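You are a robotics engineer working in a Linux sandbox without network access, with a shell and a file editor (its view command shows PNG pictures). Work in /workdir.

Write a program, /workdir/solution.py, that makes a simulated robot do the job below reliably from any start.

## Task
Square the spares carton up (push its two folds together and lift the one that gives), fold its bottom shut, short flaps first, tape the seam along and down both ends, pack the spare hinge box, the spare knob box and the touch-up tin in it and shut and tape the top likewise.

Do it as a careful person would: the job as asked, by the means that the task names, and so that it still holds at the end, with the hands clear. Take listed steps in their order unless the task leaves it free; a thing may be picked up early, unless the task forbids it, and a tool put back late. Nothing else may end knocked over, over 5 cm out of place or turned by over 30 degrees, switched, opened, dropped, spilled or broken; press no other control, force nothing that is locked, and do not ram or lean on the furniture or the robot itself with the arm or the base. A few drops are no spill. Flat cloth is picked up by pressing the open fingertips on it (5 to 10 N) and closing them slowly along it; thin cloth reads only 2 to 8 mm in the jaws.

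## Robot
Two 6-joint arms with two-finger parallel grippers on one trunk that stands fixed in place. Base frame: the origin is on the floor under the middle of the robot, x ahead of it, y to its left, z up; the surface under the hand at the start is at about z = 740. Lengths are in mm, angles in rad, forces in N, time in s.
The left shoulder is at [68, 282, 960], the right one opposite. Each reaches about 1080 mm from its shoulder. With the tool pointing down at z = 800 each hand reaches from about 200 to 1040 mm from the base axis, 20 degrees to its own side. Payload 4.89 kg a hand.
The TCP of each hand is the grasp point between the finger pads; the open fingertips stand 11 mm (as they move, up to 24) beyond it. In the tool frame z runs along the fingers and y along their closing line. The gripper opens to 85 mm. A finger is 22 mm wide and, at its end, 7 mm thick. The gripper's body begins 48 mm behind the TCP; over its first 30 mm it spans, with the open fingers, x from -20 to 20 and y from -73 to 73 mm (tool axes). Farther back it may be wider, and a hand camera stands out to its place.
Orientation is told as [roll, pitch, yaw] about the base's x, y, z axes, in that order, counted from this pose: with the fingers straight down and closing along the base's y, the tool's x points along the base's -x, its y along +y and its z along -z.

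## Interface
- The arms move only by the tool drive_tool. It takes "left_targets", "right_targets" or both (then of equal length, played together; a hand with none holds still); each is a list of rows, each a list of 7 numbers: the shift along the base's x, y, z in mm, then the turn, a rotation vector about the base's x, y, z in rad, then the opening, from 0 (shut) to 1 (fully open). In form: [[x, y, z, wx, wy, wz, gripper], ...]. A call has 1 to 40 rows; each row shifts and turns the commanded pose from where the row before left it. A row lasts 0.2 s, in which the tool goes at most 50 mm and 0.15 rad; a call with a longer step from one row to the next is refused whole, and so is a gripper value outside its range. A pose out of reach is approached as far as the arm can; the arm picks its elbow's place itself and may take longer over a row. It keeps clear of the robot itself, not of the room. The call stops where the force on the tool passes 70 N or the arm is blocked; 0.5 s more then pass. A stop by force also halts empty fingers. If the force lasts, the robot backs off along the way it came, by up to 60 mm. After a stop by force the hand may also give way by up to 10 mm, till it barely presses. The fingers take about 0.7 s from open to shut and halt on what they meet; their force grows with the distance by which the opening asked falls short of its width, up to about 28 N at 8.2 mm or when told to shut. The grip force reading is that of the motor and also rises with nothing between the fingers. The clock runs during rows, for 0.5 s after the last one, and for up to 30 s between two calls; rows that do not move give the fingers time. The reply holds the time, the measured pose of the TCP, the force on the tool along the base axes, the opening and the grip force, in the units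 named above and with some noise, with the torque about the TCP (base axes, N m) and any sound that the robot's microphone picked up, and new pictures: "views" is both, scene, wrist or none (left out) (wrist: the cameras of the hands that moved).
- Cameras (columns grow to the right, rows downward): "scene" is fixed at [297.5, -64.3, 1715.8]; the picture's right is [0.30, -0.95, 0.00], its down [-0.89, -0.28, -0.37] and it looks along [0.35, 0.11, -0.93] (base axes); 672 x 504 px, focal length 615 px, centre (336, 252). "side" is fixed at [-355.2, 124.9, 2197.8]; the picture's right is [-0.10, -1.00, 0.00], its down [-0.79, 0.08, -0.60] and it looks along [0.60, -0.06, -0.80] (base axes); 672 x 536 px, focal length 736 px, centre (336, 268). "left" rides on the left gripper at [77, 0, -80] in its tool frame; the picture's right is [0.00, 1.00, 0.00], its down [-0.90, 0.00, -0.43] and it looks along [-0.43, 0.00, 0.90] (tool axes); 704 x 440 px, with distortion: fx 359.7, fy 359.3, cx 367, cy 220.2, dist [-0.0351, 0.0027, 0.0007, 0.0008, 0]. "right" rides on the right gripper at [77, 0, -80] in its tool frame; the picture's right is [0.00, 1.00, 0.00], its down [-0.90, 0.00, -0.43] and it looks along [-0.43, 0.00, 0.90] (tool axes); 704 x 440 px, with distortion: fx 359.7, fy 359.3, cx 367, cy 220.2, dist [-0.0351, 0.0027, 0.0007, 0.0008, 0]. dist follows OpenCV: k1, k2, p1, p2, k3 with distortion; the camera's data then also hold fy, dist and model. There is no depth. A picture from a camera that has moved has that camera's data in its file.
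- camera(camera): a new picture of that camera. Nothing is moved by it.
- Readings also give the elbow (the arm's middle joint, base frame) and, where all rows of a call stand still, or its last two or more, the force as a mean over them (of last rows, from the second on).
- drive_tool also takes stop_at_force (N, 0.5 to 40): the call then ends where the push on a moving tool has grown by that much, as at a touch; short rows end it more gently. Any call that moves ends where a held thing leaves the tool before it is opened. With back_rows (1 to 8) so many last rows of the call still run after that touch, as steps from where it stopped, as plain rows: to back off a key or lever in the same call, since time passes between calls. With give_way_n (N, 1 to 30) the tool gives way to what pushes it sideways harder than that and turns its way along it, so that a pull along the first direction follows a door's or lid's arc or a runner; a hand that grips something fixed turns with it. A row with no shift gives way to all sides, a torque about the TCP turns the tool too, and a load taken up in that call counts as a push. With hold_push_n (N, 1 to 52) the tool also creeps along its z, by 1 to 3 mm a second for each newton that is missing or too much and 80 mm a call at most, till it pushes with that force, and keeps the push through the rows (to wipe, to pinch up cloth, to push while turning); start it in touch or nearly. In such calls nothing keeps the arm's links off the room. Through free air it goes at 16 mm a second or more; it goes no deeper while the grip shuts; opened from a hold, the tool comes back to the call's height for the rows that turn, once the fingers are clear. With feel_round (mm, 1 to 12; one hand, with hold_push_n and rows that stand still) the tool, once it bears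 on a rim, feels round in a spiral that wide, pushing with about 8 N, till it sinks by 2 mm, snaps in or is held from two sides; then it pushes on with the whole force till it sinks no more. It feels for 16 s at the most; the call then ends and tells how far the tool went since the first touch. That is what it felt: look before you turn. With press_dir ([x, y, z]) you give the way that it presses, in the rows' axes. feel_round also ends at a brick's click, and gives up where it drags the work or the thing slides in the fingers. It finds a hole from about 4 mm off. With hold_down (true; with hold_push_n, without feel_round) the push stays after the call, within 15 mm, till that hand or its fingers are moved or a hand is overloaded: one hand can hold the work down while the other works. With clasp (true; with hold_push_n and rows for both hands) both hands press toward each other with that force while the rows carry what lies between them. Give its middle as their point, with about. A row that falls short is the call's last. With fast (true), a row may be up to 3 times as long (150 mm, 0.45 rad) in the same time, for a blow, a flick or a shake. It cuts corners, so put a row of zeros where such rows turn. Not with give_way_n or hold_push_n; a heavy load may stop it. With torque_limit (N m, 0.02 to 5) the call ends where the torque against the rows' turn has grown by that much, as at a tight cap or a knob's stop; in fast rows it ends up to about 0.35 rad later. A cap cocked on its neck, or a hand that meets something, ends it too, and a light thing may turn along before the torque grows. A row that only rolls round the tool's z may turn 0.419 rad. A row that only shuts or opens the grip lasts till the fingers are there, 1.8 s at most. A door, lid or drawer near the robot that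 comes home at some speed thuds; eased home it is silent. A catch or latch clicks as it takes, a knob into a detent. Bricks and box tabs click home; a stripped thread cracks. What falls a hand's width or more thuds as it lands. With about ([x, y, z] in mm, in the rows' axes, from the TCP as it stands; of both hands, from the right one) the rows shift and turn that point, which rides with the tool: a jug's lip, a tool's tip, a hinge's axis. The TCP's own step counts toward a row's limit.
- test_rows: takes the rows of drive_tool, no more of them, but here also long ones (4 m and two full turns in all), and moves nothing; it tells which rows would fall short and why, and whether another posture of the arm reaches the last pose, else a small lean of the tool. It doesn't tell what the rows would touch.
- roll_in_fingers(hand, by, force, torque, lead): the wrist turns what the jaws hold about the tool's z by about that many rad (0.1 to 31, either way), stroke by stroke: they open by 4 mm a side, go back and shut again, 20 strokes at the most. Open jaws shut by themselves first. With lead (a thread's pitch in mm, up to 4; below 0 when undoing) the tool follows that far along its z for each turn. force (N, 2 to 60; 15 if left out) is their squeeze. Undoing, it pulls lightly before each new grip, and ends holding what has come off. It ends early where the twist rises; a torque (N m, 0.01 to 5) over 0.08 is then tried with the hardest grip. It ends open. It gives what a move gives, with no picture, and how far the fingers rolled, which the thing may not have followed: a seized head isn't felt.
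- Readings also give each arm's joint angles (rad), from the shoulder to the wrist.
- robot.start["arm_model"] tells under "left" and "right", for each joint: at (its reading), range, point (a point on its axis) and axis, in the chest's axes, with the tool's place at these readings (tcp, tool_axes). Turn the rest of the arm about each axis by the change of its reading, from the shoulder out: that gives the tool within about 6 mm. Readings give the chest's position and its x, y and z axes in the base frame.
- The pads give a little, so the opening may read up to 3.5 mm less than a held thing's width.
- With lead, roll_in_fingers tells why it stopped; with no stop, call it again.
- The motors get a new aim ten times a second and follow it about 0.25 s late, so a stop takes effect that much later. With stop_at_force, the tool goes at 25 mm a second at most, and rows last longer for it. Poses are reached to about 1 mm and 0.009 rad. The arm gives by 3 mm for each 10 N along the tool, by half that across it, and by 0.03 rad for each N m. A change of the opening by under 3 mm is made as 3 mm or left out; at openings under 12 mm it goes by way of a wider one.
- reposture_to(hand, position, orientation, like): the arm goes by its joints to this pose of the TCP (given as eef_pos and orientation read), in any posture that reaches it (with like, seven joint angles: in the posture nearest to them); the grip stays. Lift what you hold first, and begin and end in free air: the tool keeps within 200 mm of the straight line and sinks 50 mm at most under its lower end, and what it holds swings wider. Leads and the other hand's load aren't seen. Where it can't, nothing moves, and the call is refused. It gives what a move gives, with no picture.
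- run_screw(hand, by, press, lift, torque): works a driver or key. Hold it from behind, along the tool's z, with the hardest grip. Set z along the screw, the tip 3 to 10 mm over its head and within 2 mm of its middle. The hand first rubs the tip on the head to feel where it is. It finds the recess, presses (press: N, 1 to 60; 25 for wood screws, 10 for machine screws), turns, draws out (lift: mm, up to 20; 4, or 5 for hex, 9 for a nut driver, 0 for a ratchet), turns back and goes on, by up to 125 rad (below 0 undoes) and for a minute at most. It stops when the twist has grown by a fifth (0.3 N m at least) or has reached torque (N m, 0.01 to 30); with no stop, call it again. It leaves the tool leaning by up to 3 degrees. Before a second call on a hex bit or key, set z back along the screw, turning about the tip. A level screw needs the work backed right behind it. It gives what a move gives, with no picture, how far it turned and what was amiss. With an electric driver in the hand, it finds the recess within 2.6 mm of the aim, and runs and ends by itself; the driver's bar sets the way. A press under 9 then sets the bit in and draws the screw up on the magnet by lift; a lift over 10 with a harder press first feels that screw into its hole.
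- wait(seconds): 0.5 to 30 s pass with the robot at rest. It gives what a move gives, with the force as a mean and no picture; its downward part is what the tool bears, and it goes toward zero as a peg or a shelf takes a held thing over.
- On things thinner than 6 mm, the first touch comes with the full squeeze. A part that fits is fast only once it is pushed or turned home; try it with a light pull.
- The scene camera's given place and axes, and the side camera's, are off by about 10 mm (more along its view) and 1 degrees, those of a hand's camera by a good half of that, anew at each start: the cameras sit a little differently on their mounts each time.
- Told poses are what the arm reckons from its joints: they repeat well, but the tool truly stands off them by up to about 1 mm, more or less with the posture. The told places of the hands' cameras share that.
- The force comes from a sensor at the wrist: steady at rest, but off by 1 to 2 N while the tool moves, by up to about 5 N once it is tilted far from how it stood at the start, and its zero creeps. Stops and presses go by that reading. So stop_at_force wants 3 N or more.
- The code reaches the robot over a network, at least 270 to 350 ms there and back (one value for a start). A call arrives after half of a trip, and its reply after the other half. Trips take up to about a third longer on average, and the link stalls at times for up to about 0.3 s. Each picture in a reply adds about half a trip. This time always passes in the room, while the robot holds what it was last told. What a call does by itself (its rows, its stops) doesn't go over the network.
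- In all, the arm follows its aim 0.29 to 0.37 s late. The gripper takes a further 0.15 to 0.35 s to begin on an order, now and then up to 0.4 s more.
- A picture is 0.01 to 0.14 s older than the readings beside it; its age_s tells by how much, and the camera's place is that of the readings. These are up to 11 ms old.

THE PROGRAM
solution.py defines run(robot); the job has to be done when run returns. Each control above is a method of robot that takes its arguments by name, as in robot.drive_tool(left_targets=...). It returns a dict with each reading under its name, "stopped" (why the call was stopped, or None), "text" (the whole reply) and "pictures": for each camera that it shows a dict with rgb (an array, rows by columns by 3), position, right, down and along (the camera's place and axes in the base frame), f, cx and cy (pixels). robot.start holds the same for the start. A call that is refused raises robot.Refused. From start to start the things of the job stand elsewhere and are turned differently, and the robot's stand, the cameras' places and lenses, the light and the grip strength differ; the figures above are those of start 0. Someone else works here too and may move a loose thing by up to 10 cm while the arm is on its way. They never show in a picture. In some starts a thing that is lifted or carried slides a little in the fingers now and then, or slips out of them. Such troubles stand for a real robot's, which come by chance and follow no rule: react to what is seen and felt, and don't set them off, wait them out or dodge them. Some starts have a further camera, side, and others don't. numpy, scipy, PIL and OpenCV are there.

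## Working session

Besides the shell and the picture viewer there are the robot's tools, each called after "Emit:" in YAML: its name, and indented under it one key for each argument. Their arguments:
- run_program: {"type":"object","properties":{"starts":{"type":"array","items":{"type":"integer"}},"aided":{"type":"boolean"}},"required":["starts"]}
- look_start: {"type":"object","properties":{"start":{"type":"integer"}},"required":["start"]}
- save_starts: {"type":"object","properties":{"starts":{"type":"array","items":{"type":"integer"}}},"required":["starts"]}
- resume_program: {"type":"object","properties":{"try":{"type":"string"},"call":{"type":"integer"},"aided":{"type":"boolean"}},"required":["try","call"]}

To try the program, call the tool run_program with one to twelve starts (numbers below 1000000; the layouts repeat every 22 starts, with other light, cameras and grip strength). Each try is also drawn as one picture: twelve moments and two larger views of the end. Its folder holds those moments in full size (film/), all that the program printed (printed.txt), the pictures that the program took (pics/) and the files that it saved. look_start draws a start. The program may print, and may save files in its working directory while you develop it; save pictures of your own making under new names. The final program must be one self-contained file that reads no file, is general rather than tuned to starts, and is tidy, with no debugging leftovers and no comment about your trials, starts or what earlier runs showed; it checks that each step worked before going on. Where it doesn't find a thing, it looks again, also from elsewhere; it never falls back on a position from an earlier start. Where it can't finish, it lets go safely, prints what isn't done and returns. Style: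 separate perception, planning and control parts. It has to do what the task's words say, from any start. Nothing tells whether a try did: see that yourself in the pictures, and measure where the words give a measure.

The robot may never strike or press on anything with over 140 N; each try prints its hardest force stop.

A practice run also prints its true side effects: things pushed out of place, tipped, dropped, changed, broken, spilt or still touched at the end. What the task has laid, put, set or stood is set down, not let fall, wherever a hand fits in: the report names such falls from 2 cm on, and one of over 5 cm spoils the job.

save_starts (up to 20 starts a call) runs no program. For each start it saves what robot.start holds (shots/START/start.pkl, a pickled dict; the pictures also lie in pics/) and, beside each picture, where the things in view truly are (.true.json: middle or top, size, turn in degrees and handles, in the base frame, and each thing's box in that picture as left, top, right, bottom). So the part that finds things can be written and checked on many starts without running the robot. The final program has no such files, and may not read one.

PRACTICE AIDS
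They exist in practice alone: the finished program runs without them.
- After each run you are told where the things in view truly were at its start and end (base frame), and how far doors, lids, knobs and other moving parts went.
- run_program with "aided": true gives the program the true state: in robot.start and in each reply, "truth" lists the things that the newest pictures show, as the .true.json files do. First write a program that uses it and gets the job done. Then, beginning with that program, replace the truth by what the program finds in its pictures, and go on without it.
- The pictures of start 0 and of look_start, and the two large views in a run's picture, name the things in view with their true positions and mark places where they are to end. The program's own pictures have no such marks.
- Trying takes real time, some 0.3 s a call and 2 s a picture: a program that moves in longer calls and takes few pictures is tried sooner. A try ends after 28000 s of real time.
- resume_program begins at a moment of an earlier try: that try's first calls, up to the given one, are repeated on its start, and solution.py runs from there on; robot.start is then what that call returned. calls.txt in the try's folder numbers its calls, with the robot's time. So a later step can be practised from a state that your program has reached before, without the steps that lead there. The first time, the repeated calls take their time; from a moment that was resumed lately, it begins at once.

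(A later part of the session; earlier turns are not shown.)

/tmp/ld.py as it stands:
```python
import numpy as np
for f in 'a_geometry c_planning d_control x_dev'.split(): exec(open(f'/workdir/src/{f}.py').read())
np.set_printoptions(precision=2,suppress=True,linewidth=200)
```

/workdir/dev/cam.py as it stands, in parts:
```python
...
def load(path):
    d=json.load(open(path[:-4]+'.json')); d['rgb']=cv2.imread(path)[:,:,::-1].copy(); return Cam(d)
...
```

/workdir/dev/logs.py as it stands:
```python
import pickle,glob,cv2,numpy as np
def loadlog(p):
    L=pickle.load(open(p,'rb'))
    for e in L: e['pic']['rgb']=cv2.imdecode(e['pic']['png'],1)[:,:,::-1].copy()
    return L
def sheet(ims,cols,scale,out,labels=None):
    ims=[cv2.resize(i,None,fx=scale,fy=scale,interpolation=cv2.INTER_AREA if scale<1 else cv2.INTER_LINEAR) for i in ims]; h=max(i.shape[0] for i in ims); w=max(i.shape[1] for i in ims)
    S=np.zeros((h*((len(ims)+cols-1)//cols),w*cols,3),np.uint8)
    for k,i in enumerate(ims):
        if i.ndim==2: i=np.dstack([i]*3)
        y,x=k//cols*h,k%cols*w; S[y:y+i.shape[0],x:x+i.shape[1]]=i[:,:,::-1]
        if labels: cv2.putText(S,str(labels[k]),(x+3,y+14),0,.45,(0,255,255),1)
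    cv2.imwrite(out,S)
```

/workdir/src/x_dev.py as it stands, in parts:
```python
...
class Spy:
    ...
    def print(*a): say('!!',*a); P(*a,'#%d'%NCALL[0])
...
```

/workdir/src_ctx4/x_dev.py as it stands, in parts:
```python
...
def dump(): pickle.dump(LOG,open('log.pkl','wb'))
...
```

```bash
cd /workdir && sed -n 300,581p src/d_control.py
```

```text
def fold_long_flaps(arms, site, middle):
    """Folds both long flaps at once, so that their pushes cancel."""
    arms.travel(raised(long_flap_poses(site, middle, 0, 14), 50))
    come_in(arms, long_flap_poses(site, middle, 0, 14))
    free = feel_forces(arms)
    arms.move([long_flap_poses(site, middle, angle) for angle in range(0, 91, 10)], step=8, settle=2)
    trace("long", arms, True)
    felt = max(np.linalg.norm(arms.force(hand) - free[hand]) for hand in HANDS)
    arms.move([long_flap_poses(site, middle, angle, 2) for angle in (75, 60, 45, 30)], step=15)
    arms.move(raised(arms.aim, 60))
    trace("long off", arms, True)
    if felt > 20:
        raise Trouble("the long flaps do not go down flat")


# ======================================================================================
# Control: the things to pack
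# ======================================================================================

def grip_item(arms, item, place):
    """Grips an item from the hand's place over it."""
    grasp = item_grasp_pose(place, item)
    arms.move({"left": grasp.moved(Z * 40)}, step=20)
    come_in(arms, {"left": grasp})
    arms.grip("left", (item.width - 5) / 85)
    trace("grip", arms)
    if abs(arms.width("left") - item.width + 1) > 3:
        arms.grip("left", item_opening(item))
        raise Trouble(f"the {item.name} is not between the fingers")


def put_item(arms, item, place):
    """Sets the held item down on the table and leaves the hand over it."""
    grasp = item_grasp_pose(place, item)
    arms.carry("left", grasp.moved(Z * CARRY_HEIGHT))
    if not arms.lower("left", grasp, 30):
        arms.shift("left", Z * 30, step=10)
        raise Trouble(f"the {item.name} did not come down on the table")
    arms.let_go("left", (item.width + 9) / 85)
    arms.move({"left": grasp.moved(Z * HOVER)}, step=25, settle=2)


def pack_item(arms, item, way_over, way_down):
    """Sets the held item down in the carton and leaves the hand a little over it."""
    arms.carry("left", *way_over)
    if arms.move({"left": way_down[0]}, step=5, touch=6) or not arms.lower("left", way_down[1], 30):
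        arms.move([{"left": pose} for pose in (way_down[0], way_over[-1]) if pose.p[2] > arms.aim["left"].p[2]], step=20)
        raise Trouble(f"the {item.name} met something on its way into the carton")
    arms.let_go("left", (item.width + 9) / 85)
    arms.move({"left": way_down[0]}, step=20, settle=2)


def grip_fallen(arms, hand, rescue):
    """Grips a fallen thing, and tells how high to lift it."""
    above, _, grasp = rescue.way_in
    arms.travel({hand: above})
    met = arms.move([{hand: pose} for pose in rescue.way_in[1:]], step=10, touch=8)
    if not met or np.linalg.norm(arms.pose(hand).p - grasp.p) < 8:
        arms.grip(hand, 0.0 if hand == GUN.hand else (rescue.width - 6) / 85)
        trace("rescue grip %s %.1f" % (met, rescue.width), arms)
        if abs(arms.width(hand) - rescue.width + 1) < 4:
            return max(above.p[2] - grasp.p[2] - 25, CARRY_HEIGHT)
        arms.grip(hand, grasp.g)
    arms.move([{hand: pose} for pose in rescue.way_in[1::-1] if pose.p[2] > arms.aim[hand].p[2]], step=15)
    raise Trouble("a fallen thing is not between the fingers")


def put_fallen(arms, hand, release):
    arms.carry(hand, release.moved(Z * 70))
    if not arms.lower(hand, release, 55):
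        raise Trouble("a fallen thing did not come down on the table")
    arms.let_go(hand, release.g)
    arms.move({hand: arms.aim[hand].backed(BACK_OFF + 15)}, step=10)
    arms.draw_back()


def drag_fallen(arms, hand, above, first, last):
    """Presses the fingertips on a fallen thing and slides it along."""
    arms.travel({hand: above})
    found = (not arms.move({hand: first.moved(Z * 15)}, step=10, touch=6, settle=2)
             and arms.move({hand: first.moved(-Z * 12)}, step=2, touch=3.5))
    if found:
        arms.press_down(hand, arms.aim[hand], 7)
        trace("pressed %.1f" % (arms.aim[hand].p[2] - first.p[2]), arms)
        arms.shift(hand, last.p - first.p, step=5, touch=14, settle=2)
        trace("dragged %.1f" % np.linalg.norm(arms.aim[hand].p - last.p), arms)
    arms.move({hand: arms.aim[hand].at_height(above.p[2])}, step=20)
    if not found:
        raise Trouble("a fallen thing is not under the fingers")


def put_anywhere(arms, hand):
    """Lowers a held thing onto whatever is under it, and lets go."""
    arms.move({hand: arms.aim[hand].at_height(TABLE_Z + 20)}, step=5, touch=4)
    arms.let_go(hand, min(1.0, (arms.width(hand) + 14) / 85))
    arms.draw_back()


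# ======================================================================================
# Control: the tape gun
# ======================================================================================

def grip_handle(arms, grasp):
    """Grips the tape gun from the hand's place over it."""
    come_in(arms, [{"right": grasp.backed(45)}, {"right": grasp}])
    arms.grip("right", 0.0)
    trace("gun", arms)
    if abs(arms.width("right") - HANDLE_WIDTH) > 4:
        arms.grip("right", GUN_OPENING)
        raise Trouble("the tape gun's handle is not between the fingers")


def leave_handle(arms):
    arms.grip("right", GUN_OPENING)
    arms.move({"right": arms.aim["right"].backed(90)}, step=20)


def drag_gun(arms, gun):
    """Slides the tape gun, held by the end of its handle, to within reach of the working grip; tells where to."""
    site = gun_rest(gun, 20)
    arms.move({"right": gun_drag_pose(site)}, step=8, twist=0.05, settle=1)
    leave_handle(arms)
    return site


def put_gun(arms, gun):
    grasp = gun_grasp_pose(gun)
    arms.carry("right", grasp.moved(Z * GUN_CARRY))
    if not arms.lower("right", grasp, GUN_CARRY - 5):
        arms.shift("right", Z * 40, step=10)
        raise Trouble("the tape gun did not come down on the table")
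    arms.unload("right")
    leave_handle(arms)


def lay_gun_down(arms, gun):
    """Turns a tape gun that sits askew in the fingers level, with its nose always just over the table, and lets go."""
    grasp = gun_grasp_pose(gun)
    above = grasp.moved(Z * GUN_CARRY)
    for poses in arms.way_to({"right": above})[::-4][::-1]:
        arms.move({"right": arms.aim["right"].at_height(above.p[2])}, step=5, touch=4)
        trace("nose %.0f" % (arms.aim["right"].p[2] - TABLE_Z), arms)
        arms.shift("right", Z * 12, step=6)
        arms.move({"right": poses["right"].at_height(arms.aim["right"].p[2])}, step=20, twist=0.1)
    arms.move({"right": grasp}, step=4, touch=15)
    trace("laid %.0f" % (arms.aim["right"].p[2] - grasp.p[2]), arms)
    arms.unload("right")
    leave_handle(arms)


ROLLING_PUSH = 5.8


class Roller:
    """Keeps the tape gun's roller pressed on the carton, station by station."""

    def __init__(self, arms, site, free):
        self.arms, self.site = arms, site
        self.free = free  # the force readings in free air at the last and at the first tilt
        self.offset = np.zeros(2)  # what the felt forces have added to the stations' places
        self.station = None

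    def go(self, station):
        self.station = station
        pose = taping_pose(self.site, *(station.place + self.offset), station.tilt)
        self.arms.move({"right": pose}, step=5, twist=0.07, settle=2)

    def force(self):
        """The carton's force on the roller, along the carton and upward."""
        share = (self.station.tilt - TILT_LAST) / (TILT_FIRST - TILT_LAST)
        return ((self.arms.force("right") - self.free[0] * (1 - share) - self.free[1] * share) @ self.site.R)[[0, 2]]

    def push(self):
        return float(self.force() @ self.station.normal)

    def press(self, push):
        """Moves in or out at the present station until the roller pushes with about this force; on an edge, only out."""
        normal = self.station.normal
        on_edge = abs(normal[0] * normal[1]) > 0.1
        for _ in range(18):
            excess = self.push() - push
            if normal[0] < -0.5 and self.force()[1] > 5 + push * normal[1]:  # still hangs on the top's edge
                self.offset = self.offset + (-3, 0)
            elif on_edge and excess < 1.5:
                return
            else:
                self.offset = self.offset + normal * np.clip(0.8 * excess, -2.5, 3.0)
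                if abs(excess) < 1.5:
                    return
            self.go(self.station)
            if self.offset @ normal < -32:
                break
        if self.push() < 2.5 and not on_edge:
            raise Trouble("the tape gun's roller does not meet the carton")

    def roll(self, stations, push=ROLLING_PUSH):
        """Rolls through the stations; a stretch on which the push was lost is gone over again."""
        for station in stations:
            before = self.station
            self.go(station)
            lost = self.push() < 3 and station.normal @ before.normal > 0.99
            note_roll(self)
            self.press(push)
            if lost:
                self.go(before)
                self.go(station)


def start_tape(roller, leg):
    """Presses the tape's end on the wall and rolls upward, harder each time, until the tape is heard to unwind."""
    for push in (6.5, 7.5, 8.5):
        roller.arms.heard = ""
        roller.go(leg[0])
        roller.press(push)
        roller.roll(leg[1:], push)
        if "rip" in roller.arms.heard:
            return
    raise Trouble("the tape does not stick")


def cut_tape(roller, station):
    """Rolls back to where the blade reaches the wall, and tips the gun onto it until the tape is heard to part."""
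    roller.go(station)
    roller.arms.heard = ""
    for tilt in np.arange(TILT_LAST + 3, 16, 3):
        roller.go(roller.station._replace(tilt=tilt))
        note_roll(roller)
        if "snap" in roller.arms.heard:
            break
        if roller.push() > 8:
            roller.press(6.0)
    trace("cut %g %s" % (roller.station.tilt, roller.arms.heard), roller.arms)


def hold_seam(arms, site, middle):
    """Presses both long flaps shut with the left hand."""
    arms.travel({"left": seam_hold_pose(site, middle, 85)})
    sunk = arms.press_down("left", seam_hold_pose(site, middle, -6), 17)
    trace("seam held %.1f" % sunk, arms, True)
    if abs(sunk) > 10:
        raise Trouble("the flaps are not under the left hand")


def raise_gun(arms, poses):
    """Turns the tape gun upright through these poses, and tells the force that is read in each."""
    free = []
    for pose in poses:
        arms.travel({"right": pose})
        free.append(arms.force("right"))
    return free


def tape_seam(arms, site, middle, free):
    """Lays one strip from the right end wall over the held seam and down the left one, and cuts it."""
    top = middle + HALF_SHUT
    first, second, corner, leg = seam_stations(top)
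    come_in(arms, {"right": taping_pose(site, first[0].place[0] + 33, first[0].place[1], TILT_FIRST)})
    roller = Roller(arms, site, free)
    try:
        roller.offset[:] = 12, -3
        start_tape(roller, first[:4])
        roller.roll(first[4:])
        trace("top", arms, True)
        arms.shift("left", Z * 30, step=10)
        arms.move({"left": side_hold_pose(site, middle, 30)}, step=20, twist=0.1, settle=2)
        arms.press_down("left", side_hold_pose(site, middle), 14)
        trace("side held", arms, True)
        roller.offset[0] = 0
        roller.roll(second)
        level = roller.offset[1] + ROLLING_PUSH  # the gun gives by about 1 mm for each newton
        roller.roll(corner)
        roller.offset[1] = level
        roller.roll(leg)
        cut_tape(roller, leg[-1]._replace(place=leg[-1].place + (0, 16)))
    finally:
        if roller.station and "right" in arms.loads:
            along, height = roller.station.place + roller.station.normal * 25
            arms.move([{"right": taping_pose(site, along, z, roller.station.tilt)} for z in (height + 5, top + 70)], step=15)
    arms.move({"left": side_hold_pose(site, middle, 30).backed(60)}, step=15)
```

```bash
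cd /workdir && sed -n 1,280p src/e_job.py
```

```text
# ======================================================================================
# The job: looking round
# ======================================================================================

class Scout:
    """Takes the cameras to where they are needed, and keeps track of where things are."""

    def __init__(self, arms, eyes):
        self.arms, self.eyes = arms, eyes
        self.table = None
        self.places = {}  # thing -> site at which it was last seen or left
        self.lost = {}  # thing -> point near which it lies in an unknown pose, or None
        self.packed = set()
        self.carton_form, self.carton_forms = None, ()  # as it was last seen, and as it might have been then
        self.carton_look = None  # the last look at the opened carton, and the arms' reply at that time

    def note(self, thing, site, foot=0.0):
        self.places[thing] = site
        self.arms.blocks[thing] = thing_block(thing, flat_pose(thing, site, foot))
        self.lost.pop(thing, None)

    def note_packed(self, item, *place):
        self.note(item, *place or packing_place(self.places[CARTON], item))
        self.packed.add(item)

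    def forget(self, thing):
        self.places.pop(thing, None)
        self.arms.blocks.pop(thing, None)
        self.packed.discard(thing)

    def lose(self, thing, point):
        """Notes that a thing lies somehow near a point, and that the items put away there may have been knocked."""
        self.forget(thing)
        knocked = {item: self.places[item].origin for item in ITEMS[::-1]
                   if item in self.places and self.places[item].distance(Site(point, 0)) < 200
                   and (self.carton_form is UPRIGHT_OPEN or item not in self.packed)}
        self.lost = {thing: point} | knocked | self.lost | {thing: point}

    def over_carton(self, point, margin=0.0):
        block = self.arms.blocks.get(CARTON)
        return bool(block) and (np.abs((point - block.middle) @ block.R) < block.half + margin)[:2].all()

    def in_carton(self, point, margin=0.0):
        return self.carton_form is UPRIGHT_OPEN and self.over_carton(point, margin)

    def blocks_but(self, *things):
        return [block for name, block in self.arms.blocks.items() if name not in (*things, "table")]

    def boards_but(self, thing):
        """The same blocks, but with the opened carton as separate walls and flaps."""
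        if not self.carton_form:
            return self.blocks_but(thing)
        return self.blocks_but(thing, CARTON) + carton_boards(self.places[CARTON], self.carton_form)

    def set_table(self, table):
        self.table = table
        self.arms.blocks.update(furniture(table), table=table_block(table))

    def look_down(self, hand, *how):
        """A view from over a point, with the other hand out of the way; the arguments are those of overhead_poses."""
        self.arms.rest(other_hand(hand))
        self.arms.travel({hand: first_free(hand, overhead_poses(hand, *how), self.arms.blocks.values())})
        return self.eyes.view(hand)

    def lookout_views(self, hand):
        """Views from above of one part of the table after another."""
        for along, back in LOOKOUTS[hand]:
            yield self.look_down(hand, self.table.at(along, back), 440, self.table.e2)

    def oblique_views(self, hand):
        for pose in calibration_poses(hand, self.table):
            if pose_clearance({hand: pose}, self.arms.blocks.values()) >= 20:
                self.arms.travel({hand: pose})
                yield self.eyes.view(hand)

    def views_all_round(self):
        """The lookouts' views, and oblique ones."""
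        overhead, oblique = [], []
        for hand in HANDS:
            overhead += self.lookout_views(hand)
            oblique += self.oblique_views(hand)
        return overhead, oblique

    def find_table(self):
        """The table's near corner, roughly, from the first two cameras that agree on it."""
        def views():
            yield self.eyes.view("scene")
            yield self.look_down("left", AHEAD.at(60, 60), 500, -X)
            self.arms.rest()
            yield from (self.eyes.view(camera) for camera in self.eyes.fixed_cameras[1:])
            yield self.look_down("right", AHEAD.at(160, 0), 500, Y)

        seen = []
        for view in views():
            sighting = locate([view], TABLE_SHAPE, AHEAD, 250, rad(12))
            trace_table(sighting)
            if sighting.score >= TABLE_SHAPE.enough:
                if any(sighting.site.is_near(other, 60, 4) for other in seen):
                    return sighting.site
                seen.append(sighting.site)
        raise Trouble("the table's corner was not found")

    def survey(self):
        """Finds the table, calibrates the hands' cameras, and notes roughly where everything lies."""
        self.arms.move({hand: pose.moved(Z * max(0, 1150 - pose.p[2])) for hand, pose in self.arms.aim.items()})
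        self.arms.rest()
        self.set_table(self.find_table())
        overhead, oblique = self.views_all_round()
        views = self.eyes.calibrate(overhead + oblique)
        self.set_table(locate(views, TABLE_SHAPE, self.table, 40, rad(3)).site)
        for thing in (*ITEMS, GUN, CARTON):
            sighting = max((search(view, thing, self.table) for view in views[:len(overhead)]),
                           key=lambda sighting: sighting.score)
            trace_seen("survey", thing, sighting)
            if sighting.score >= FAINT * SHAPES[thing].enough:
                self.note(thing, sighting.site)
        for thing in BODIES.keys() - self.places.keys():
            self.lost[thing] = self.rough_place(thing, views)

    def rough_place(self, thing, views):
        """Where on the whole table a thing seems to lie, in whatever pose; or None."""
        pose, score = BodyFit(thing, views, self.boards_but(thing)).find(self.table.at(400, 300), 700)
        trace_body("rough", thing, pose, score)
        return pose.p if score >= BODY_SEEN / 2 else None

    def views_round(self, thing, point):
        """Views of a point from four sides; into the carton they are steep enough to show its floor."""
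        frame, (height, along, across) = self.table, (430, 170, 130) if thing is GUN else (290, 230, 200)
        if self.in_carton(point):
            frame, (height, along, across) = self.places[CARTON], (max(height, 320), 160, 85)
        views = []
        for aside in (frame.e1 * along, frame.e2 * across, -frame.e1 * along, -frame.e2 * across):
            with contextlib.suppress(Trouble):
                views.append(self.look_down(thing.hand, point, height, frame.e2, aside))
        return views

    def inspect(self, thing):
        """The pose of a lost thing, looked for near where it was lost and then everywhere."""
        def focus(point, margin=0.0):
            return self.places[CARTON].at(0, 0, 20) if self.in_carton(point, margin) else point

        def guesses(point):
            if point is not None:
                point = Site(point, 0).at(0, 0, 20)
                yield focus(point, 60)
                yield point
            point = self.rough_place(thing, sum(self.views_all_round(), []))
            if point is not None:
                yield focus(point)

        for point in guesses(self.lost[thing]):
            for _ in range(3):
                pose, score = BodyFit(thing, self.views_round(thing, point), self.boards_but(thing)).find(point, 300)
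                trace_body("inspect", thing, pose, score)
                if score < BODY_SEEN / 2:
                    break
                if score >= BODY_SEEN and np.linalg.norm(focus(pose.p) - point) < 70:
                    self.arms.blocks[thing], self.lost[thing] = thing_block(thing, pose), pose.p
                    return pose
                point = focus(pose.p)
        raise Trouble(f"the {thing.name} was not found")

    def guesses(self, thing):
        """Where a thing may be: where it was last, then wherever it seems to be from one lookout after another."""
        if thing in self.places:
            yield self.places[thing]
        self.forget(thing)
        for view in itertools.chain(*map(self.lookout_views, HANDS[::-1] if thing is GUN else HANDS)):
            sighting = search(view, thing, self.table)
            trace_seen("lookout", thing, sighting)
            if sighting.score >= FAINT * SHAPES[thing].enough:
                yield sighting.site

    def approach(self, thing, hover):
        """Takes the hand to the pose hover(site) at a thing and looks, until the thing is where the hand expects it."""
        hand, last = thing.hand, self.places.get(thing)
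        self.arms.rest(other_hand(hand))
        for site in self.guesses(thing):
            for _ in range(4):
                self.note(thing, site)
                pose = hover(site)
                if pose_clearance({hand: pose}, self.blocks_but(thing)) < TIGHT:
                    break
                self.arms.travel({hand: pose})
                site = self.look_closely(thing, site)
                if site is None:
                    break
                wanted = hover(site)
                if np.linalg.norm(wanted.p - pose.p) < 15 and np.linalg.norm(turn_between(pose.R, wanted.R)) < 0.15:
                    return site
        self.forget(thing)
        if thing in BODIES:
            self.lost[thing] = last and last.origin
        raise Trouble(f"the {thing.name} was not found lying flat and free")

    def look_closely(self, thing, near):
        """The site of a thing that lies flat under its hand's camera, or None."""
        site, score = sighting = locate([self.eyes.view(thing.hand)], SHAPES[thing], near, 110, SWINGS[thing])
        trace_seen("close", thing, sighting)
        if score < SHAPES[thing].enough:
            return None
        self.note(thing, site)
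        return site

    def sees_packed(self, item):
        """Whether the left hand's camera, from over the item's place in the carton, shows it standing there."""
        place, foot = packing_place(self.places[CARTON], item)
        site, score = sighting = locate([self.eyes.view("left")], SHAPES[item].lifted(foot), place, 30, SWINGS[item])
        trace_seen("packed", item, sighting)
        return score >= SHAPES[item].enough and is_packed(item, flat_pose(item, site, foot), self.places[CARTON])

    def gun_sits_well(self):
        """Whether the tape gun is in the right hand as it was gripped."""
        return roller_shift(self.eyes.view("right"), self.arms.pose("right"), GUN_GRIP) < 30

    def observe_carton(self, forms, hands=HANDS):
        """Looks at the opened carton from its ends: the form that it has of those given, its site, and the views."""
        if self.carton_look and self.carton_look[0] is self.arms.reply and self.carton_look[1][0] in forms:
            return self.carton_look[1]
        site, tallest = self.places[CARTON], max(forms, key=lambda form: form.top)
        for higher in (0, 90, 0):
            self.arms.blocks[CARTON] = carton_block(site, tallest)
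            blocks = self.arms.blocks.values()
            self.arms.travel({hand: first_free(hand, end_view_poses(hand, site, tallest, higher), blocks) for hand in hands})
            views = [self.eyes.view(hand) for hand in hands]
            form, sighting = locate_carton(views, forms, site)
            trace_carton(views, forms, site, form, sighting)
            if sighting.score >= CARTON_SEEN:
                expected, site = site, sighting.site
                self.places[CARTON], self.arms.blocks[CARTON] = site, carton_block(site, form)
                self.carton_form, self.carton_forms = form, forms
                if site.is_near(expected, 35, 10):
                    self.carton_look = self.arms.reply, (form, site, views)
                    return form, site, views
        raise Trouble("the carton is not as it should be at this step")


# ======================================================================================
# The job: its steps
# ======================================================================================

ATTEMPTS = 5


class Job:
    """Each step first looks how far things have got, so that it can be begun again after trouble."""

    def __init__(self, robot):
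        self.arms = Arms(robot)
        self.scout = Scout(self.arms, Eyes(robot))
        self.turning_site = self.taping_site = None
        self.held = None  # the thing in a hand
        self.gun_home = None
        self.gun_left_at = None  # where it was last seen at home; None while it is away
        self.staging = None  # the poses by which it was last turned upright
        self.carton_opened = False

    def steps(self):
        yield "look round", self.look_round
        for count in range(len(ITEMS)):
            yield "clear the working space", lambda count=count: self.park_items(count + 1)
        yield "square the carton up", self.square_carton
        yield "stand it bottom up", lambda: self.roll_carton(TUBES, UPTURNED_OPEN)
        yield "fold its bottom shut", lambda: self.fold_flaps(UPTURNED_OPEN, UPTURNED_FOLDED)
        yield "tape its bottom", lambda: self.tape(UPTURNED_FOLDED, UPTURNED_SHUT)
        yield "turn it over", lambda: self.roll_carton((UPTURNED_SHUT,), ON_ITS_SIDE)
        yield "turn it over", lambda: self.roll_carton((ON_ITS_SIDE,), UPRIGHT_OPEN)
        for count, item in enumerate(ITEMS):
            yield f"pack the {item.name}", lambda count=count: self.pack_items(ITEMS[:count + 1])
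        yield "fold its top shut", lambda: self.fold_flaps(UPRIGHT_OPEN, UPRIGHT_FOLDED)
        yield "tape its top", lambda: self.tape(UPRIGHT_FOLDED, UPRIGHT_SHUT)
        yield "take the hands clear", self.arms.rest

    def look_round(self):
        self.scout.survey()
        self.turning_site, self.taping_site = choose_sites(self.scout.table)

    def grasp_for(self, item, site):
        return choose_grasp(item, site, self.scout.blocks_but(item), self.arms.aim["left"])
```

```bash
cd /workdir && sed -n 280,551p src/e_job.py; cat src/x_dev.py
```

```text
    def lift(self, thing, pose, height):
        """Lifts the gripped thing, whose middle has this pose."""
        self.held, hand = thing, thing.hand
        self.arms.loads[hand] = thing_balls(thing, self.arms.aim[hand].inverse().then(pose))
        self.scout.forget(thing)
        self.arms.shift(hand, Z * height, step=20)

    def take(self, item):
        def hover(site):
            return item_grasp_pose(self.grasp_for(item, site)[0], item, HOVER).opened(item_opening(item))

        place, _ = self.grasp_for(item, self.scout.approach(item, hover))
        try:
            grip_item(self.arms, item, place)
        except Trouble:
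            self.scout.lose(item, place.origin)
            raise
        self.lift(item, flat_pose(item, place), CARRY_HEIGHT)

    def park_held_item(self):
        item, table = self.held, self.scout.table
        place = parking_place(table, item, self.scout.blocks_but(item))
        if not in_lane(table, self.arms.aim["left"].p):
            self.arms.carry("left", item_grasp_pose(table.shifted(PARKING_LANE, LANE_END, math.pi), item, CARRY_HEIGHT))
        put_item(self.arms, item, place)
        if not self.scout.look_closely(item, place):
            raise Trouble(f"the {item.name} does not stand where it was put")
        self.held = None

    def park_items(self, count):
        """Moves items out of the working space until so many are parked: those first that the hand has room to take."""
        places, table = self.scout.places, self.scout.table
        for _ in ITEMS:
            waiting = {item: places[item] for item in ITEMS if not is_parked(table, places[item])}
            if len(ITEMS) - len(waiting) >= count:
                return
            self.take(max(waiting, key=lambda item: min(self.grasp_for(item, places[item])[1], 5)
                          - overpasses(table, item, waiting)))
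            self.park_held_item()

    def square_carton(self):
        def hover(site):
            return first_free("left", overhead_poses("left", site.at(CARTON.middle, 0), 440, -site.e1),
                              self.arms.blocks.values())

        if self.carton_opened:
            try:
                return self.scout.observe_carton(TUBES)
            except Trouble:
                self.carton_opened, self.scout.carton_form = False, None
        for _ in range(4):
            flat = self.scout.approach(CARTON, hover)
            if flat.is_near(self.turning_site, 12, 3):
                self.carton_opened = True
                square_up(self.arms, flat)
                return self.scout.observe_carton(TUBES)
            slide_flat(self.arms, flat, self.turning_site)
            self.scout.note(CARTON, self.turning_site)
        raise Trouble("the flat carton does not slide to its place")

    def bring_carton(self, forms, goal):
        """Looks at the carton and carries it to the goal if it is not there; returns its form and site."""
        for _ in range(3):
            form, site, _ = self.scout.observe_carton(forms)
            if site.is_near(goal, 20, 4) or form in TUBES:
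                return form, site
            carry_carton(self.arms, site, goal, form)
            self.scout.places[CARTON] = goal
        raise Trouble("the carton does not stay at its place")

    def roll_carton(self, before, after):
        form, site = self.bring_carton((*before, after), self.turning_site)
        if form is not after:
            quarter_turn(self.arms, site, self.turning_site, form, after)
            self.scout.places[CARTON] = self.turning_site
            if self.scout.observe_carton((form, after))[0] is not after:
                raise Trouble("the carton did not turn with the hands")

    def fold_flaps(self, before, after):
        form, site = self.bring_carton((before, after), self.taping_site)
        if form is before:
            fold_short_flaps(self.arms, site, form.middle)
            fold_long_flaps(self.arms, site, form.middle)
            if self.scout.observe_carton((before, after))[0] is not after:
                raise Trouble("the flaps are still open")

    def pack_items(self, items):
        for item in items:
            if item not in self.scout.packed:
                _, site = self.bring_carton((UPRIGHT_OPEN,), self.taping_site)
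                self.take(item)
                pack_item(self.arms, item, *packing_way(self.scout.table, site, item, self.arms.aim["left"]))
                if not self.scout.sees_packed(item):
                    raise Trouble(f"the {item.name} is not seen at its place in the carton")
                self.held = None
                self.scout.note_packed(item)

    def take_gun(self):
        """Lifts the tape gun in the working grip, and tells where it lay."""
        def hover(site):
            grasp = gun_grasp_pose(site)
            return (grasp if can_grasp(grasp) else gun_drag_pose(site)).backed(60).moved(Z * 70).opened(GUN_OPENING)

        for _ in range(3):
            gun = self.scout.approach(GUN, hover)
            if self.gun_home is None or (self.gun_left_at and not gun.is_near(self.gun_left_at, 25, 15)):
                self.gun_home = self.gun_left_at = gun  # where it was found, or where someone else has put it
            within_reach = can_grasp(gun_grasp_pose(gun))
            grip_handle(self.arms, gun_grasp_pose(gun) if within_reach else gun_drag_pose(gun))
            self.gun_left_at = None
            if within_reach:
                self.lift(GUN, flat_pose(GUN, gun), GUN_CARRY)
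                return gun
            self.scout.note(GUN, drag_gun(self.arms, gun))
        raise Trouble("the tape gun stays out of reach")

    def note_gun(self, site):
        if self.gun_home and site.is_near(self.gun_home, 38, 22):
            self.gun_left_at = site

    def check_gun(self):
        if not self.scout.gun_sits_well():
            raise Slipped("the tape gun has slid in the fingers")

    def return_gun(self):
        upright, rest = not holds_gun_level(self.arms.aim["right"]), gun_rest(self.gun_home)
        if upright:
            self.arms.carry("right", self.staging[1])
        if not self.scout.gun_sits_well():
            lay_gun_down(self.arms, Site(self.scout.table.at(*GUN_SPARE_PLACE), rest.yaw))
            raise Slipped("the tape gun has to be taken anew")
        if upright:
            self.arms.travel({"right": self.staging[0]})
        put_gun(self.arms, rest)
        site = self.scout.look_closely(GUN, rest)
        if site:
            self.held = None
            self.note_gun(site)
        if not self.gun_left_at:
            raise Trouble("the tape gun does not lie at its place")

    def bare_parts(self, before, after):
        """The names of the parts of the seam that are still to be taped."""
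        self.bring_carton((before, after), self.taping_site)
        form, site, views = self.scout.observe_carton((before, after))
        return bare_stretches(views, site, form.middle) if form is after else ["the flaps"]

    def tape(self, before, after):
        if self.bare_parts(before, after):
            gun = self.take_gun()
            _, site, _ = self.scout.observe_carton((before, after), ["left"])
            if not site.is_near(self.taping_site, 25, 5):
                raise Trouble("the carton has left its place")
            self.staging = staging_poses(self.scout.table, site, after.top, gun)
            hold_seam(self.arms, site, after.middle)
            self.arms.carry("right", self.staging[0])
            self.check_gun()
            free = raise_gun(self.arms, self.staging[1:])
            self.check_gun()
            tape_seam(self.arms, site, after.middle, free)
            self.arms.blocks[CARTON] = carton_block(site, after)
            self.return_gun()
            bare = self.bare_parts(before, after)
            if bare:
                raise Trouble("the tape is missing on " + " and ".join(bare))
        elif not self.gun_left_at:
            self.take_gun()
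            self.return_gun()

    def set_right(self, thing, pose):
        """Notes where a lost thing lies if it can stay so; else moves it to a better place or pose, to be seen again."""
        scout, site = self.scout, site_under(pose)
        inside = thing in ITEMS and scout.in_carton(pose.p)
        if inside and is_packed(thing, pose, scout.places[CARTON]):
            for item in (HINGE_BOX, KNOB_BOX) if thing is KNOB_BOX else (thing,):  # the one shows that the other bears it
                scout.note_packed(item)
            return
        flat = angle_between(pose.R[:, 2], Z) < rad(8) and foot_height(thing, pose) < 6 and not scout.over_carton(pose.p)
        blocks, boards = scout.blocks_but(thing), scout.boards_but(thing)
        if not (flat and can_take(thing, site, blocks)) and self.move_fallen(thing, pose, blocks, boards):
            return
        if flat:
            scout.note(thing, site)
            if thing is GUN:
                self.note_gun(site)
        elif inside:
            scout.note_packed(thing, site, foot_height(thing, pose))
        else:
            raise Trouble(f"the {thing.name} lies where the hand cannot take it")

    def move_fallen(self, thing, pose, blocks, boards):
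        """Lifts a fallen thing into a better pose, or else slides it to where it has more room; tells whether it could."""
        near = gun_rest(self.gun_home) if thing is GUN and self.gun_home else site_under(pose)
        spots = spare_spots(thing, self.scout.table, near, blocks)
        rescue = next(filter(None, (plan_rescue(thing, pose, spots, blocks, boards, moves) for moves in (1, 2, 3))), None)
        trace_rescue(thing, pose, None, rescue)
        if rescue:
            self.lift(thing, pose, grip_fallen(self.arms, thing.hand, rescue))
            put_fallen(self.arms, thing.hand, rescue.release)
            self.held, self.scout.lost[thing] = None, self.arms.released_at
            return True
        way = plan_drag(thing, pose, self.scout.table, blocks, boards)
        trace_drag(thing, way)
        if way:
            drag_fallen(self.arms, thing.hand, *way)
            self.scout.lost[thing] = way[-1].p
        return bool(way)

    def recover(self):
        """Finds the lost things, and sees to it that they lie where and how the steps can take them."""
        if self.scout.lost and self.scout.carton_form:
            with contextlib.suppress(Trouble):
                self.scout.observe_carton(self.scout.carton_forms, ["left"])
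        for _ in range(10):
            if not self.scout.lost:
                return
            thing = next(iter(self.scout.lost))
            self.set_right(thing, self.scout.inspect(thing))
        raise Trouble("a fallen thing does not stay as it is put")

    def tidy_up(self, in_its_place):
        """After trouble: takes the hands out of the work and sets down what they hold, in its place or anywhere."""
        self.arms.draw_back()
        if self.arms.loads:
            if not in_its_place or self.held in self.scout.lost:
                put_anywhere(self.arms, self.held.hand)
            elif self.held is GUN:
                self.return_gun()
            else:
                self.park_held_item()
        if self.held:
            self.scout.lose(self.held, self.arms.released_at)
            self.held = None

    def attempt(self, name, step):
        """Tells whether a step got done within a few attempts."""
        attempts = ATTEMPTS
        while attempts > 0:
            try:
                self.recover()
                step()
                return True
            except (Trouble, self.arms.robot.Refused) as trouble:
                print(f"Trouble in the step '{name}': {trouble}.")
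                attempts -= 0.3 if isinstance(trouble, Slipped) else 1.0  # a slip says little about the next attempt
            for in_its_place in (True, False, False):
                try:
                    self.tidy_up(in_its_place)
                    break
                except (Trouble, self.arms.robot.Refused) as trouble:
                    print(f"Trouble in letting go: {trouble}.")
            else:
                return False
        return False

    def give_up(self):
        """Leaves the hands empty and clear, as far as that can be done."""
        with contextlib.suppress(Trouble, self.arms.robot.Refused):
            self.tidy_up(in_its_place=False)
            self.arms.rest()


def run(robot):
    job = Job(robot)
    steps = list(job.steps())
    for index, (name, step) in enumerate(steps):
        if not job.attempt(name, step):
            job.give_up()
            print("Not done: " + ", ".join(dict.fromkeys(name for name, _ in steps[index:-1] or steps[-1:])) + ".")
            return
    print("The carton is packed, shut and taped.")

np.set_printoptions(precision=1,suppress=True,linewidth=200)
import pickle,time,base64,traceback
TRUTH={}; JOB=[None]; LOG=[]; STATE=None; FIRST=0; LAST=99; OUT=[]; SAVE=True; NCALL=[0]; PEEK=False
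def say(*a):
    OUT.append(' '.join(str(x) for x in a))
def note(rep):
    for t in rep.get('truth') or []: TRUTH[t['name']]=t
    return rep.get('truth') or []
def cur_site():
    return JOB[0].scout.places.get(CARTON) if JOB[0] else None
def flaps(ts):
    o=[]
    for t in sorted(ts,key=lambda t:t['name']):
        if 'now' in t and 'carton' in t['name']:
            k=''.join(w[0] for w in t['name'].replace('spares carton','').split())
            if k not in('bw','rw') and abs(t['now'])>1.5: o.append(k+'=%.0f'%t['now'])
    return ' '.join(o)
def trace(tag,arms,truth=False):
    s=cur_site(); R=s.R if s else np.eye(3); x=''
    if truth and PEEK: x=flaps(note(arms.robot.camera(camera='scene')))
    say(' ',tag,'#%d'%NCALL[0],*[f"|{h[0]} F{arms.force(h)@R} w{arms.width(h):.1f}" for h in HANDS],x)
def note_roll(r): say('    roll',r.station.place,'%.0f'%r.station.tilt,r.offset,r.force(),'#%d'%NCALL[0],HEARD[0]); HEARD[0]=''
HEARD=['']
def trace_tape(name,d): say('    tape',name,(np.nan_to_num(d).max(axis=0)*100).astype(int) if d else None)
TN={'tape gun':'red tape gun','carton':'spares carton'}
def trace_table(s): say('table',s.site.origin[:2],'%.1f s%.2f'%(deg(s.site.yaw),s.score))
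def trace_seen(tag,thing,s):
    t=TRUTH.get(TN.get(thing.name,thing.name)); x=''
    if t and s: tr=Site(t['centre'],rad(t['yaw'])); x='err %s %.1f z%.0f t%s'%(tr.local(s.site.origin)[:2],deg(wrap(s.site.yaw-tr.yaw)) if thing is not TIN else 0,t['centre'][2]-740,t['tilt'])
    if s: say(' ',tag,thing.name,s.site.origin[:2],'%.0f s%.2f'%(deg(s.site.yaw),s.score),x)
    if LOG: LOG[-1]['tag']=tag+' '+thing.name
def trace_body(tag,thing,pose,score):
    t=[t for t in LASTTRUTH if t['name']==TN.get(thing.name,thing.name)] or [TRUTH.get(TN.get(thing.name,thing.name))]; t=t[0]; tb=JOB[0].scout.table
    x='err %s truetilt %s yaw %s'%(pose.p-t['centre'],t['tilt'],t['yaw']) if t else ''
    say(' ',tag,thing.name,'#%d'%NCALL[0],'table',tb.local(pose.p),'up',np.round(pose.R[2],2).tolist(),'yaw%.0f foot%.0f s%.2f'%(deg(site_under(pose).yaw),foot_height(thing,pose),score),x)
    if LOG: LOG[-1].update(tag=tag+' '+thing.name,pose=(pose.p,pose.R),boards=[tuple(b) for b in JOB[0].scout.boards_but(thing)])
def trace_rescue(thing,pose,flat,r):
    tb=JOB[0].scout.table
    if not r: return say('  no rescue; flat',flat)
    g=pose.inverse().then(r.way_in[-1]); rest=r.release.then(g.inverse())
    say('  rescue',thing.name,'grip',g.p,'z',np.round(g.R[:,2],2).tolist(),'lean%.0f w%.0f'%(deg(angle_between(r.way_in[-1].R[:,2],-Z)),r.width),'to',tb.local(rest.p),'up',np.round(rest.R[2],2).tolist(),'lean%.0f'%deg(angle_between(r.release.R[:,2],-Z)))
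FORMS={v:k for k,v in list(globals().items()) if isinstance(v,Form)}
def trace_carton(views,forms,near,form,s):
    t=TRUTH.get('spares carton'); x=''
    if t: x='true %s y%.1f t%s '%(s.site.local(t['centre']),deg(wrap(rad(t['yaw'])-s.site.yaw,math.pi)),t['tilt'])+flaps(LASTTRUTH)
    say('  carton',FORMS.get(form,'tube%d'%form.skew),'#%d'%NCALL[0],near.local(s.site.origin)[:2],'%.1f s%.2f'%(deg(wrap(s.site.yaw-near.yaw)),s.score),x)
    for e in LOG[-len(views):]: e.update(tag='carton',near=(near.origin,near.yaw),forms=[tuple(f) for f in forms],form=tuple(form),site=(s.site.origin,s.site.yaw))
LASTTRUTH=[]
class Spy:
    def __init__(s,robot): s.r=robot; s.start=robot.start; s.Refused=robot.Refused
    def drive_tool(s,**k):
        NCALL[0]+=1; r=s.r.drive_tool(**k)
        if r['stopped'] and 'as much as' not in r['stopped']: say('    STOP #%d'%NCALL[0],r['stopped'][:160],np.array(r['left_eef_pos']),np.array(r['right_eef_pos']),r['left_width'],r['right_width'],'t%.0f'%r['time_s'])
        h=str(r.get('heard') or ''); HEARD[0]+=h and h+' '
        if h.replace('rip','').replace('snap','').strip(', '): say('    HEARD #%d'%NCALL[0],h)
        return r
    def camera(s,camera):
        NCALL[0]+=1; r=s.r.camera(camera=camera); LASTTRUTH[:]=note(r); p=dict(r['pictures'][camera]); p['png']=cv2.imencode('.png',np.asarray(p.pop('rgb'))[:,:,::-1])[1]
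        LOG.append(dict(tag='',n=NCALL[0],cam=camera,pic=p,truth=list(LASTTRUTH),error=JOB[0].scout.eyes.errors.get(camera,np.zeros(6)))); return r
def pack_site(s): return s and (s.origin[:2].tolist(),s.yaw)
def get_state(j):
    sc=j.scout; return dict(n=NCALL[0],err={k:v.tolist() for k,v in sc.eyes.errors.items()},table=pack_site(sc.table),A=pack_site(j.turning_site),B=pack_site(j.taping_site),places={t.name:pack_site(s) for t,s in sc.places.items()},home=pack_site(j.gun_home),left=pack_site(j.gun_left_at),opened=j.carton_opened,packed=[t.name for t in sc.packed],form=FORMS.get(sc.carton_form),lost={t.name:p if p is None else list(p) for t,p in sc.lost.items()},g={h:j.arms.aim[h].g for h in HANDS})
def set_state(j,d):
    sc=j.scout; U=lambda v:v and Site(*v); NCALL[0]=d['n']; sc.eyes.errors={k:np.array(v) for k,v in d['err'].items()}; sc.set_table(U(d['table'])); j.turning_site,j.taping_site=U(d['A']),U(d['B'])
    for t in (*ITEMS,GUN,CARTON):
        if t.name in d['places']: sc.note(t,U(d['places'][t.name]))
    if d.get('form'): sc.carton_form=globals()[d['form']]; sc.carton_forms=(sc.carton_form,); j.arms.blocks[CARTON]=carton_block(sc.places[CARTON],sc.carton_form)
    for t in (*ITEMS,GUN):
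        if t.name in d.get('packed',()): sc.note_packed(t)
        if t.name in d.get('lost',()): sc.lost[t]=d['lost'][t.name] and np.array(d['lost'][t.name])
    j.gun_home,j.gun_left_at,j.carton_opened=U(d['home']),U(d['left']),d['opened']
def run(robot):
    note(robot.start); t0=time.time(); job=JOB[0]=Job(Spy(robot)); states={}; global print; P=print
    def print(*a): say('!!',*a); P(*a,'#%d'%NCALL[0])
    if STATE: set_state(job,STATE)
    steps=list(job.steps())
    try:
        for index,(name,step) in enumerate(steps):
            if not FIRST<=index<=LAST: continue
            if index: states[index]=get_state(job)
            say('STEP',index,name,'#%d t%.0f real%.0f'%(NCALL[0],job.arms.reply['time_s'],time.time()-t0))
            if not job.attempt(name,step): P('GAVE UP at',index,name); break
            if index==0:
                say('errors',job.scout.eyes.errors['left']*(1,1,1,1e3,1e3,1e3),job.scout.eyes.errors['right']*(1,1,1,1e3,1e3,1e3))
                t=TRUTH.get('red tape gun'); say('table',job.scout.table.origin[:2],'%.1f'%deg(job.scout.table.yaw),t and job.scout.table.local(t['centre']),'A',job.turning_site.origin[:2],'%.0f'%deg(job.turning_site.yaw),'B',job.taping_site.origin[:2],'%.0f'%deg(job.taping_site.yaw))
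        else: P('DONE')
    except Exception: P(traceback.format_exc()[-900:])
    finally:
        print=P; P('calls',NCALL[0],'real %.0f'%(time.time()-t0)); open('out.txt','w').write('\n'.join(OUT)+'\n'); pickle.dump(LOG,open('log.pkl','wb')); pickle.dump(states,open('states.pkl','wb'))
def trace_hand(b,hand):
    a=JOB[0] and JOB[0].arms; g=hand.then(GUN_GRIP.inverse()); t=[t for t in LASTTRUTH if 'gun' in t['name']]
    say('    in hand #%d'%NCALL[0],b,t and (t[0]['centre']-g.p)@g.R,t and '%.0f'%(t[0]['tilt']-deg(angle_between(g.R[:,2],Z))),a and a.reply['right_torque'],a and a.width('right'))
    if LOG: LOG[-1].update(tag='in hand',hand=(hand.p,hand.R))
def trace_drag(thing,way): say('  drag',thing.name,way and (way[2].p-way[1].p)@JOB[0].scout.table.R)
```

```bash
cd /workdir && cat dev/ld.py dev/pick.py dev/res.py; grep -h "in hand" runs/047_start*/out.txt | wc -l; for s in 102 103 104 106 108 110 111 112; do echo == $s; grep "in hand" runs/047_start$s/out.txt | head -5; done; cat /tmp/t11.py
```

```text
import numpy as np
for f in 'a_geometry b_perception c_planning d_control e_job x_dev'.split(): exec(compile(open(f'/workdir/src/{f}.py').read(),f,'exec'))
np.set_printoptions(precision=2,suppress=True,linewidth=200)
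exec(open('/workdir/dev/logs.py').read())
def ortho(view,site,z,w,h,res):
    i,j=np.meshgrid(np.arange(w)-w/2+.5,np.arange(h)-h/2+.5); P=site.world(np.dstack([i*res,-j*res,np.full(i.shape,z)]))
    return np.nan_to_num(view.sample(view.rgb.astype(np.float32),P)).astype(np.uint8)
def truth_of(L):
    T={}
    for e in L:
        for t in e['truth']: T[t['name']]=t
    return T
def tsite(t): return Site(t['centre'],rad(t['yaw']))
def ttable(T): return Site(Site(T['red tape gun']['centre'],rad(-45)).at(-816,-219),rad(-45))
def err(found,true,period=2*math.pi):
    s,sc=found; d=true.local(s.origin); return '%5.1f %5.1f %5.1f s%.2f'%(d[0],d[1],deg(wrap(s.yaw-true.yaw,period)),sc)
import sys; exec(open('/workdir/dev/ld.py').read())
# usage: pick.py cols scale RUN:n RUN:n ...
ims=[];names=[];cache={}
for a in sys.argv[3:]:
    r,n=a.split(':'); L=cache.setdefault(r,None) or loadlog(f'/workdir/runs/{r}/log.pkl'); cache[r]=L
    e=min(L,key=lambda e:abs(e['n']-int(n))); ims.append(cv2.resize(e['pic']['rgb'],(704,440))); names.append(f"{r[4:]} {e['n']} {e['cam']} {e['tag']}")
sheet(ims,int(sys.argv[1]),float(sys.argv[2]),'/workdir/v/a.png',names)
import sys,pickle
run,k=sys.argv[1],int(sys.argv[2]); st=pickle.load(open(f'/workdir/runs/{run}/states.pkl','rb'))[k]
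print('STATE=',st,'; FIRST=',k); sys.stderr.write('resume %s call %d\n'%(run,st['n']))
134
== 102
    in hand #175 [ 8.  -4.  -2.5] [-0.1  0.6 -0.6] -0 [-0.24, 0.27, 0.14] 22.9
== 103
== 104
== 106
    in hand #209 [11.5 -4.  -7.5] [ 0.7  0.6 -0.9] -0 [-0.22, 0.19, 0.16] 23.2
    in hand #212 [11.5 -4.  -7.5] [ 0.5  0.6 -1.6] -0 [-0.26, 0.19, 0.13] 23.2
    in hand #250 [ 6.  -2.  -3.5] [-1.5  0.4 -0.6] -0 [-0.29, 0.24, 0.14] 22.8
    in hand #253 [ 4.5 -4.  -6. ] [-1.9  0.6 -0.7] -0 [-0.24, -0.14, -0.04] 22.8
    in hand #320 [12.5 -4.  -8. ] [-1.3 -0.1 -0.1] 1 [0.22, 0.21, 0.21] 22.8
== 108
    in hand #160 [10.5 -4.  -9. ] [ 0.2  0.7 -1. ] -0 [-0.32, 0.2, 0.05] 23.1
    in hand #163 [10.5 -4.  -8.5] [ 0.   0.8 -0.7] -0 [-0.28, 0.19, 0.07] 23.1
    in hand #202 [ 5.  -4.  -2.5] [-0.8  0.7 -0.3] -0 [-0.22, 0.27, 0.17] 23.1
    in hand #206 [ 6.5 -4.  -7. ] [-1.3 -0.2 -0.6] -0 [-0.01, 0.03, 0.1] 23.1
    in hand #280 [ 8. -4. -7.] [-0.8 -0.8  1.6] 0 [0.37, 0.36, 0.22] 22.4
== 110
    in hand #179 [ 7.  -4.  -3.5] [ 1.1  0.2 -0.2] -0 [-0.41, 0.37, 0.17] 23.2
    in hand #238 [ 6.  -4.  -1.5] [ 0.4  0.1 -0.6] -0 [-0.45, 0.36, 0.14] 23.2
    in hand #241 [12. -4. -8.] [ 1.2  0.3 -0.6] 0 [-0.09, -0.01, 0.07] 23.2
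    in hand #245 [ 17.5  -4.  -10.5] [ 0.2  0.2 -0.8] 0 [0.08, 0.56, -0.05] 23.2
    in hand #312 [ 6.5 -4.  -3.5] [-0.8  1.   0.4] -0 [-0.34, 0.34, 0.2] 23.2
== 111
    in hand #198 [ 10.   -4.  -10.5] [-2.7  0.3  0.1] -0 [-0.04, -0.02, 0.04] 23.2
    in hand #201 [ 10.   -4.  -10.5] [-2.   1.   0.4] -0 [-0.06, -0.01, 0.04] 23.2
    in hand #237 [10.  -4.  -9.5] [-0.8  0.6 -0.1] 1 [0.01, 0.01, 0.1] 23.2
    in hand #240 [ 10.5  -4.  -10. ] [-0.8  0.8 -0. ] 1 [-0.01, -0.02, 0.07] 23.2
    in hand #288 [ 7.5 -4.  -6. ] [-1.7  0.5 -0.4] -0 [-0.01, 0.03, 0.12] 22.8
== 112
    in hand #191 [ 5. -4. -2.] [ 0.5 -0.3  0.4] -0 [-0.54, 0.26, 0.06] 23.1
    in hand #250 [ 4.5 -4.  -2. ] [1.9 0.4 0.3] -0 [-0.64, 0.24, -0.02] 22.8
    in hand #254 [10.5 -4.  -9. ] [ 0.9  0.5 -0.2] -0 [-0.3, 0.01, 0.05] 22.8
    in hand #258 [ 9. -4. -9.] [ 0.4  1.1 -0.5] -0 [-0.04, 0.47, -0.36] 22.8
    in hand #325 [10. -4. -9.] [ 1.4 -0.1 -0.3] -0 [-0.52, 0.13, -0.04] 22.8
exec(open('/workdir/dev/ld.py').read())
st=pickle.load(open('/workdir/runs/044_start65/states.pkl','rb'))[7]
P=pickle.load(open('/workdir/runs/045_start65/pics.pkl','rb'))[1]
v=View('right',P,np.array(st['err']['right']))
hand=Pose(np.array([849.3,-210.5,1018.3]),np.array([[-0.699,-0.711,0.073],[-0.421,0.493,0.762],[-0.578,0.502,-0.644]]))
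t=time.time(); g=hand.then(gun_in_hand(v,hand,GUN_GRIP)); print(OUT,g.p,deg(angle_between(g.R[:,2],Z)),time.time()-t)
```

```bash
cd /workdir && cat > /tmp/t20.py <<'E'
exec(open('/workdir/dev/ld.py').read())
H=[]
for s in (102,106,108,110,111,112):
    L=loadlog(f'/workdir/runs/047_start{s}/log.pkl')
    for e in L:
        if e['tag']=='in hand': H.append((s,e))
import glob
for d in glob.glob('/workdir/runs/046*/log.pkl'):
    for e in loadlog(d):
        if e['tag']=='in hand': H.append((46,e))
print(len(H))
pickle.dump(H,open('/tmp/H.pkl','wb'))
ims=[];names=[]
seen={}
for s,e in H:
    seen[s]=seen.get(s,0)+1
    if seen[s] in (1,4): ims.append(e['pic']['rgb']); names.append('%d %d'%(s,e['n']))
P=pickle.load(open('/workdir/runs/045_start65/pics.pkl','rb'))[1]
ims.append(np.asarray(P['rgb'])); names.append('slid')
sheet(ims,4,0.55,'/workdir/v/a.png',names)
E
python3 /tmp/t20.py
```

```text
137
```

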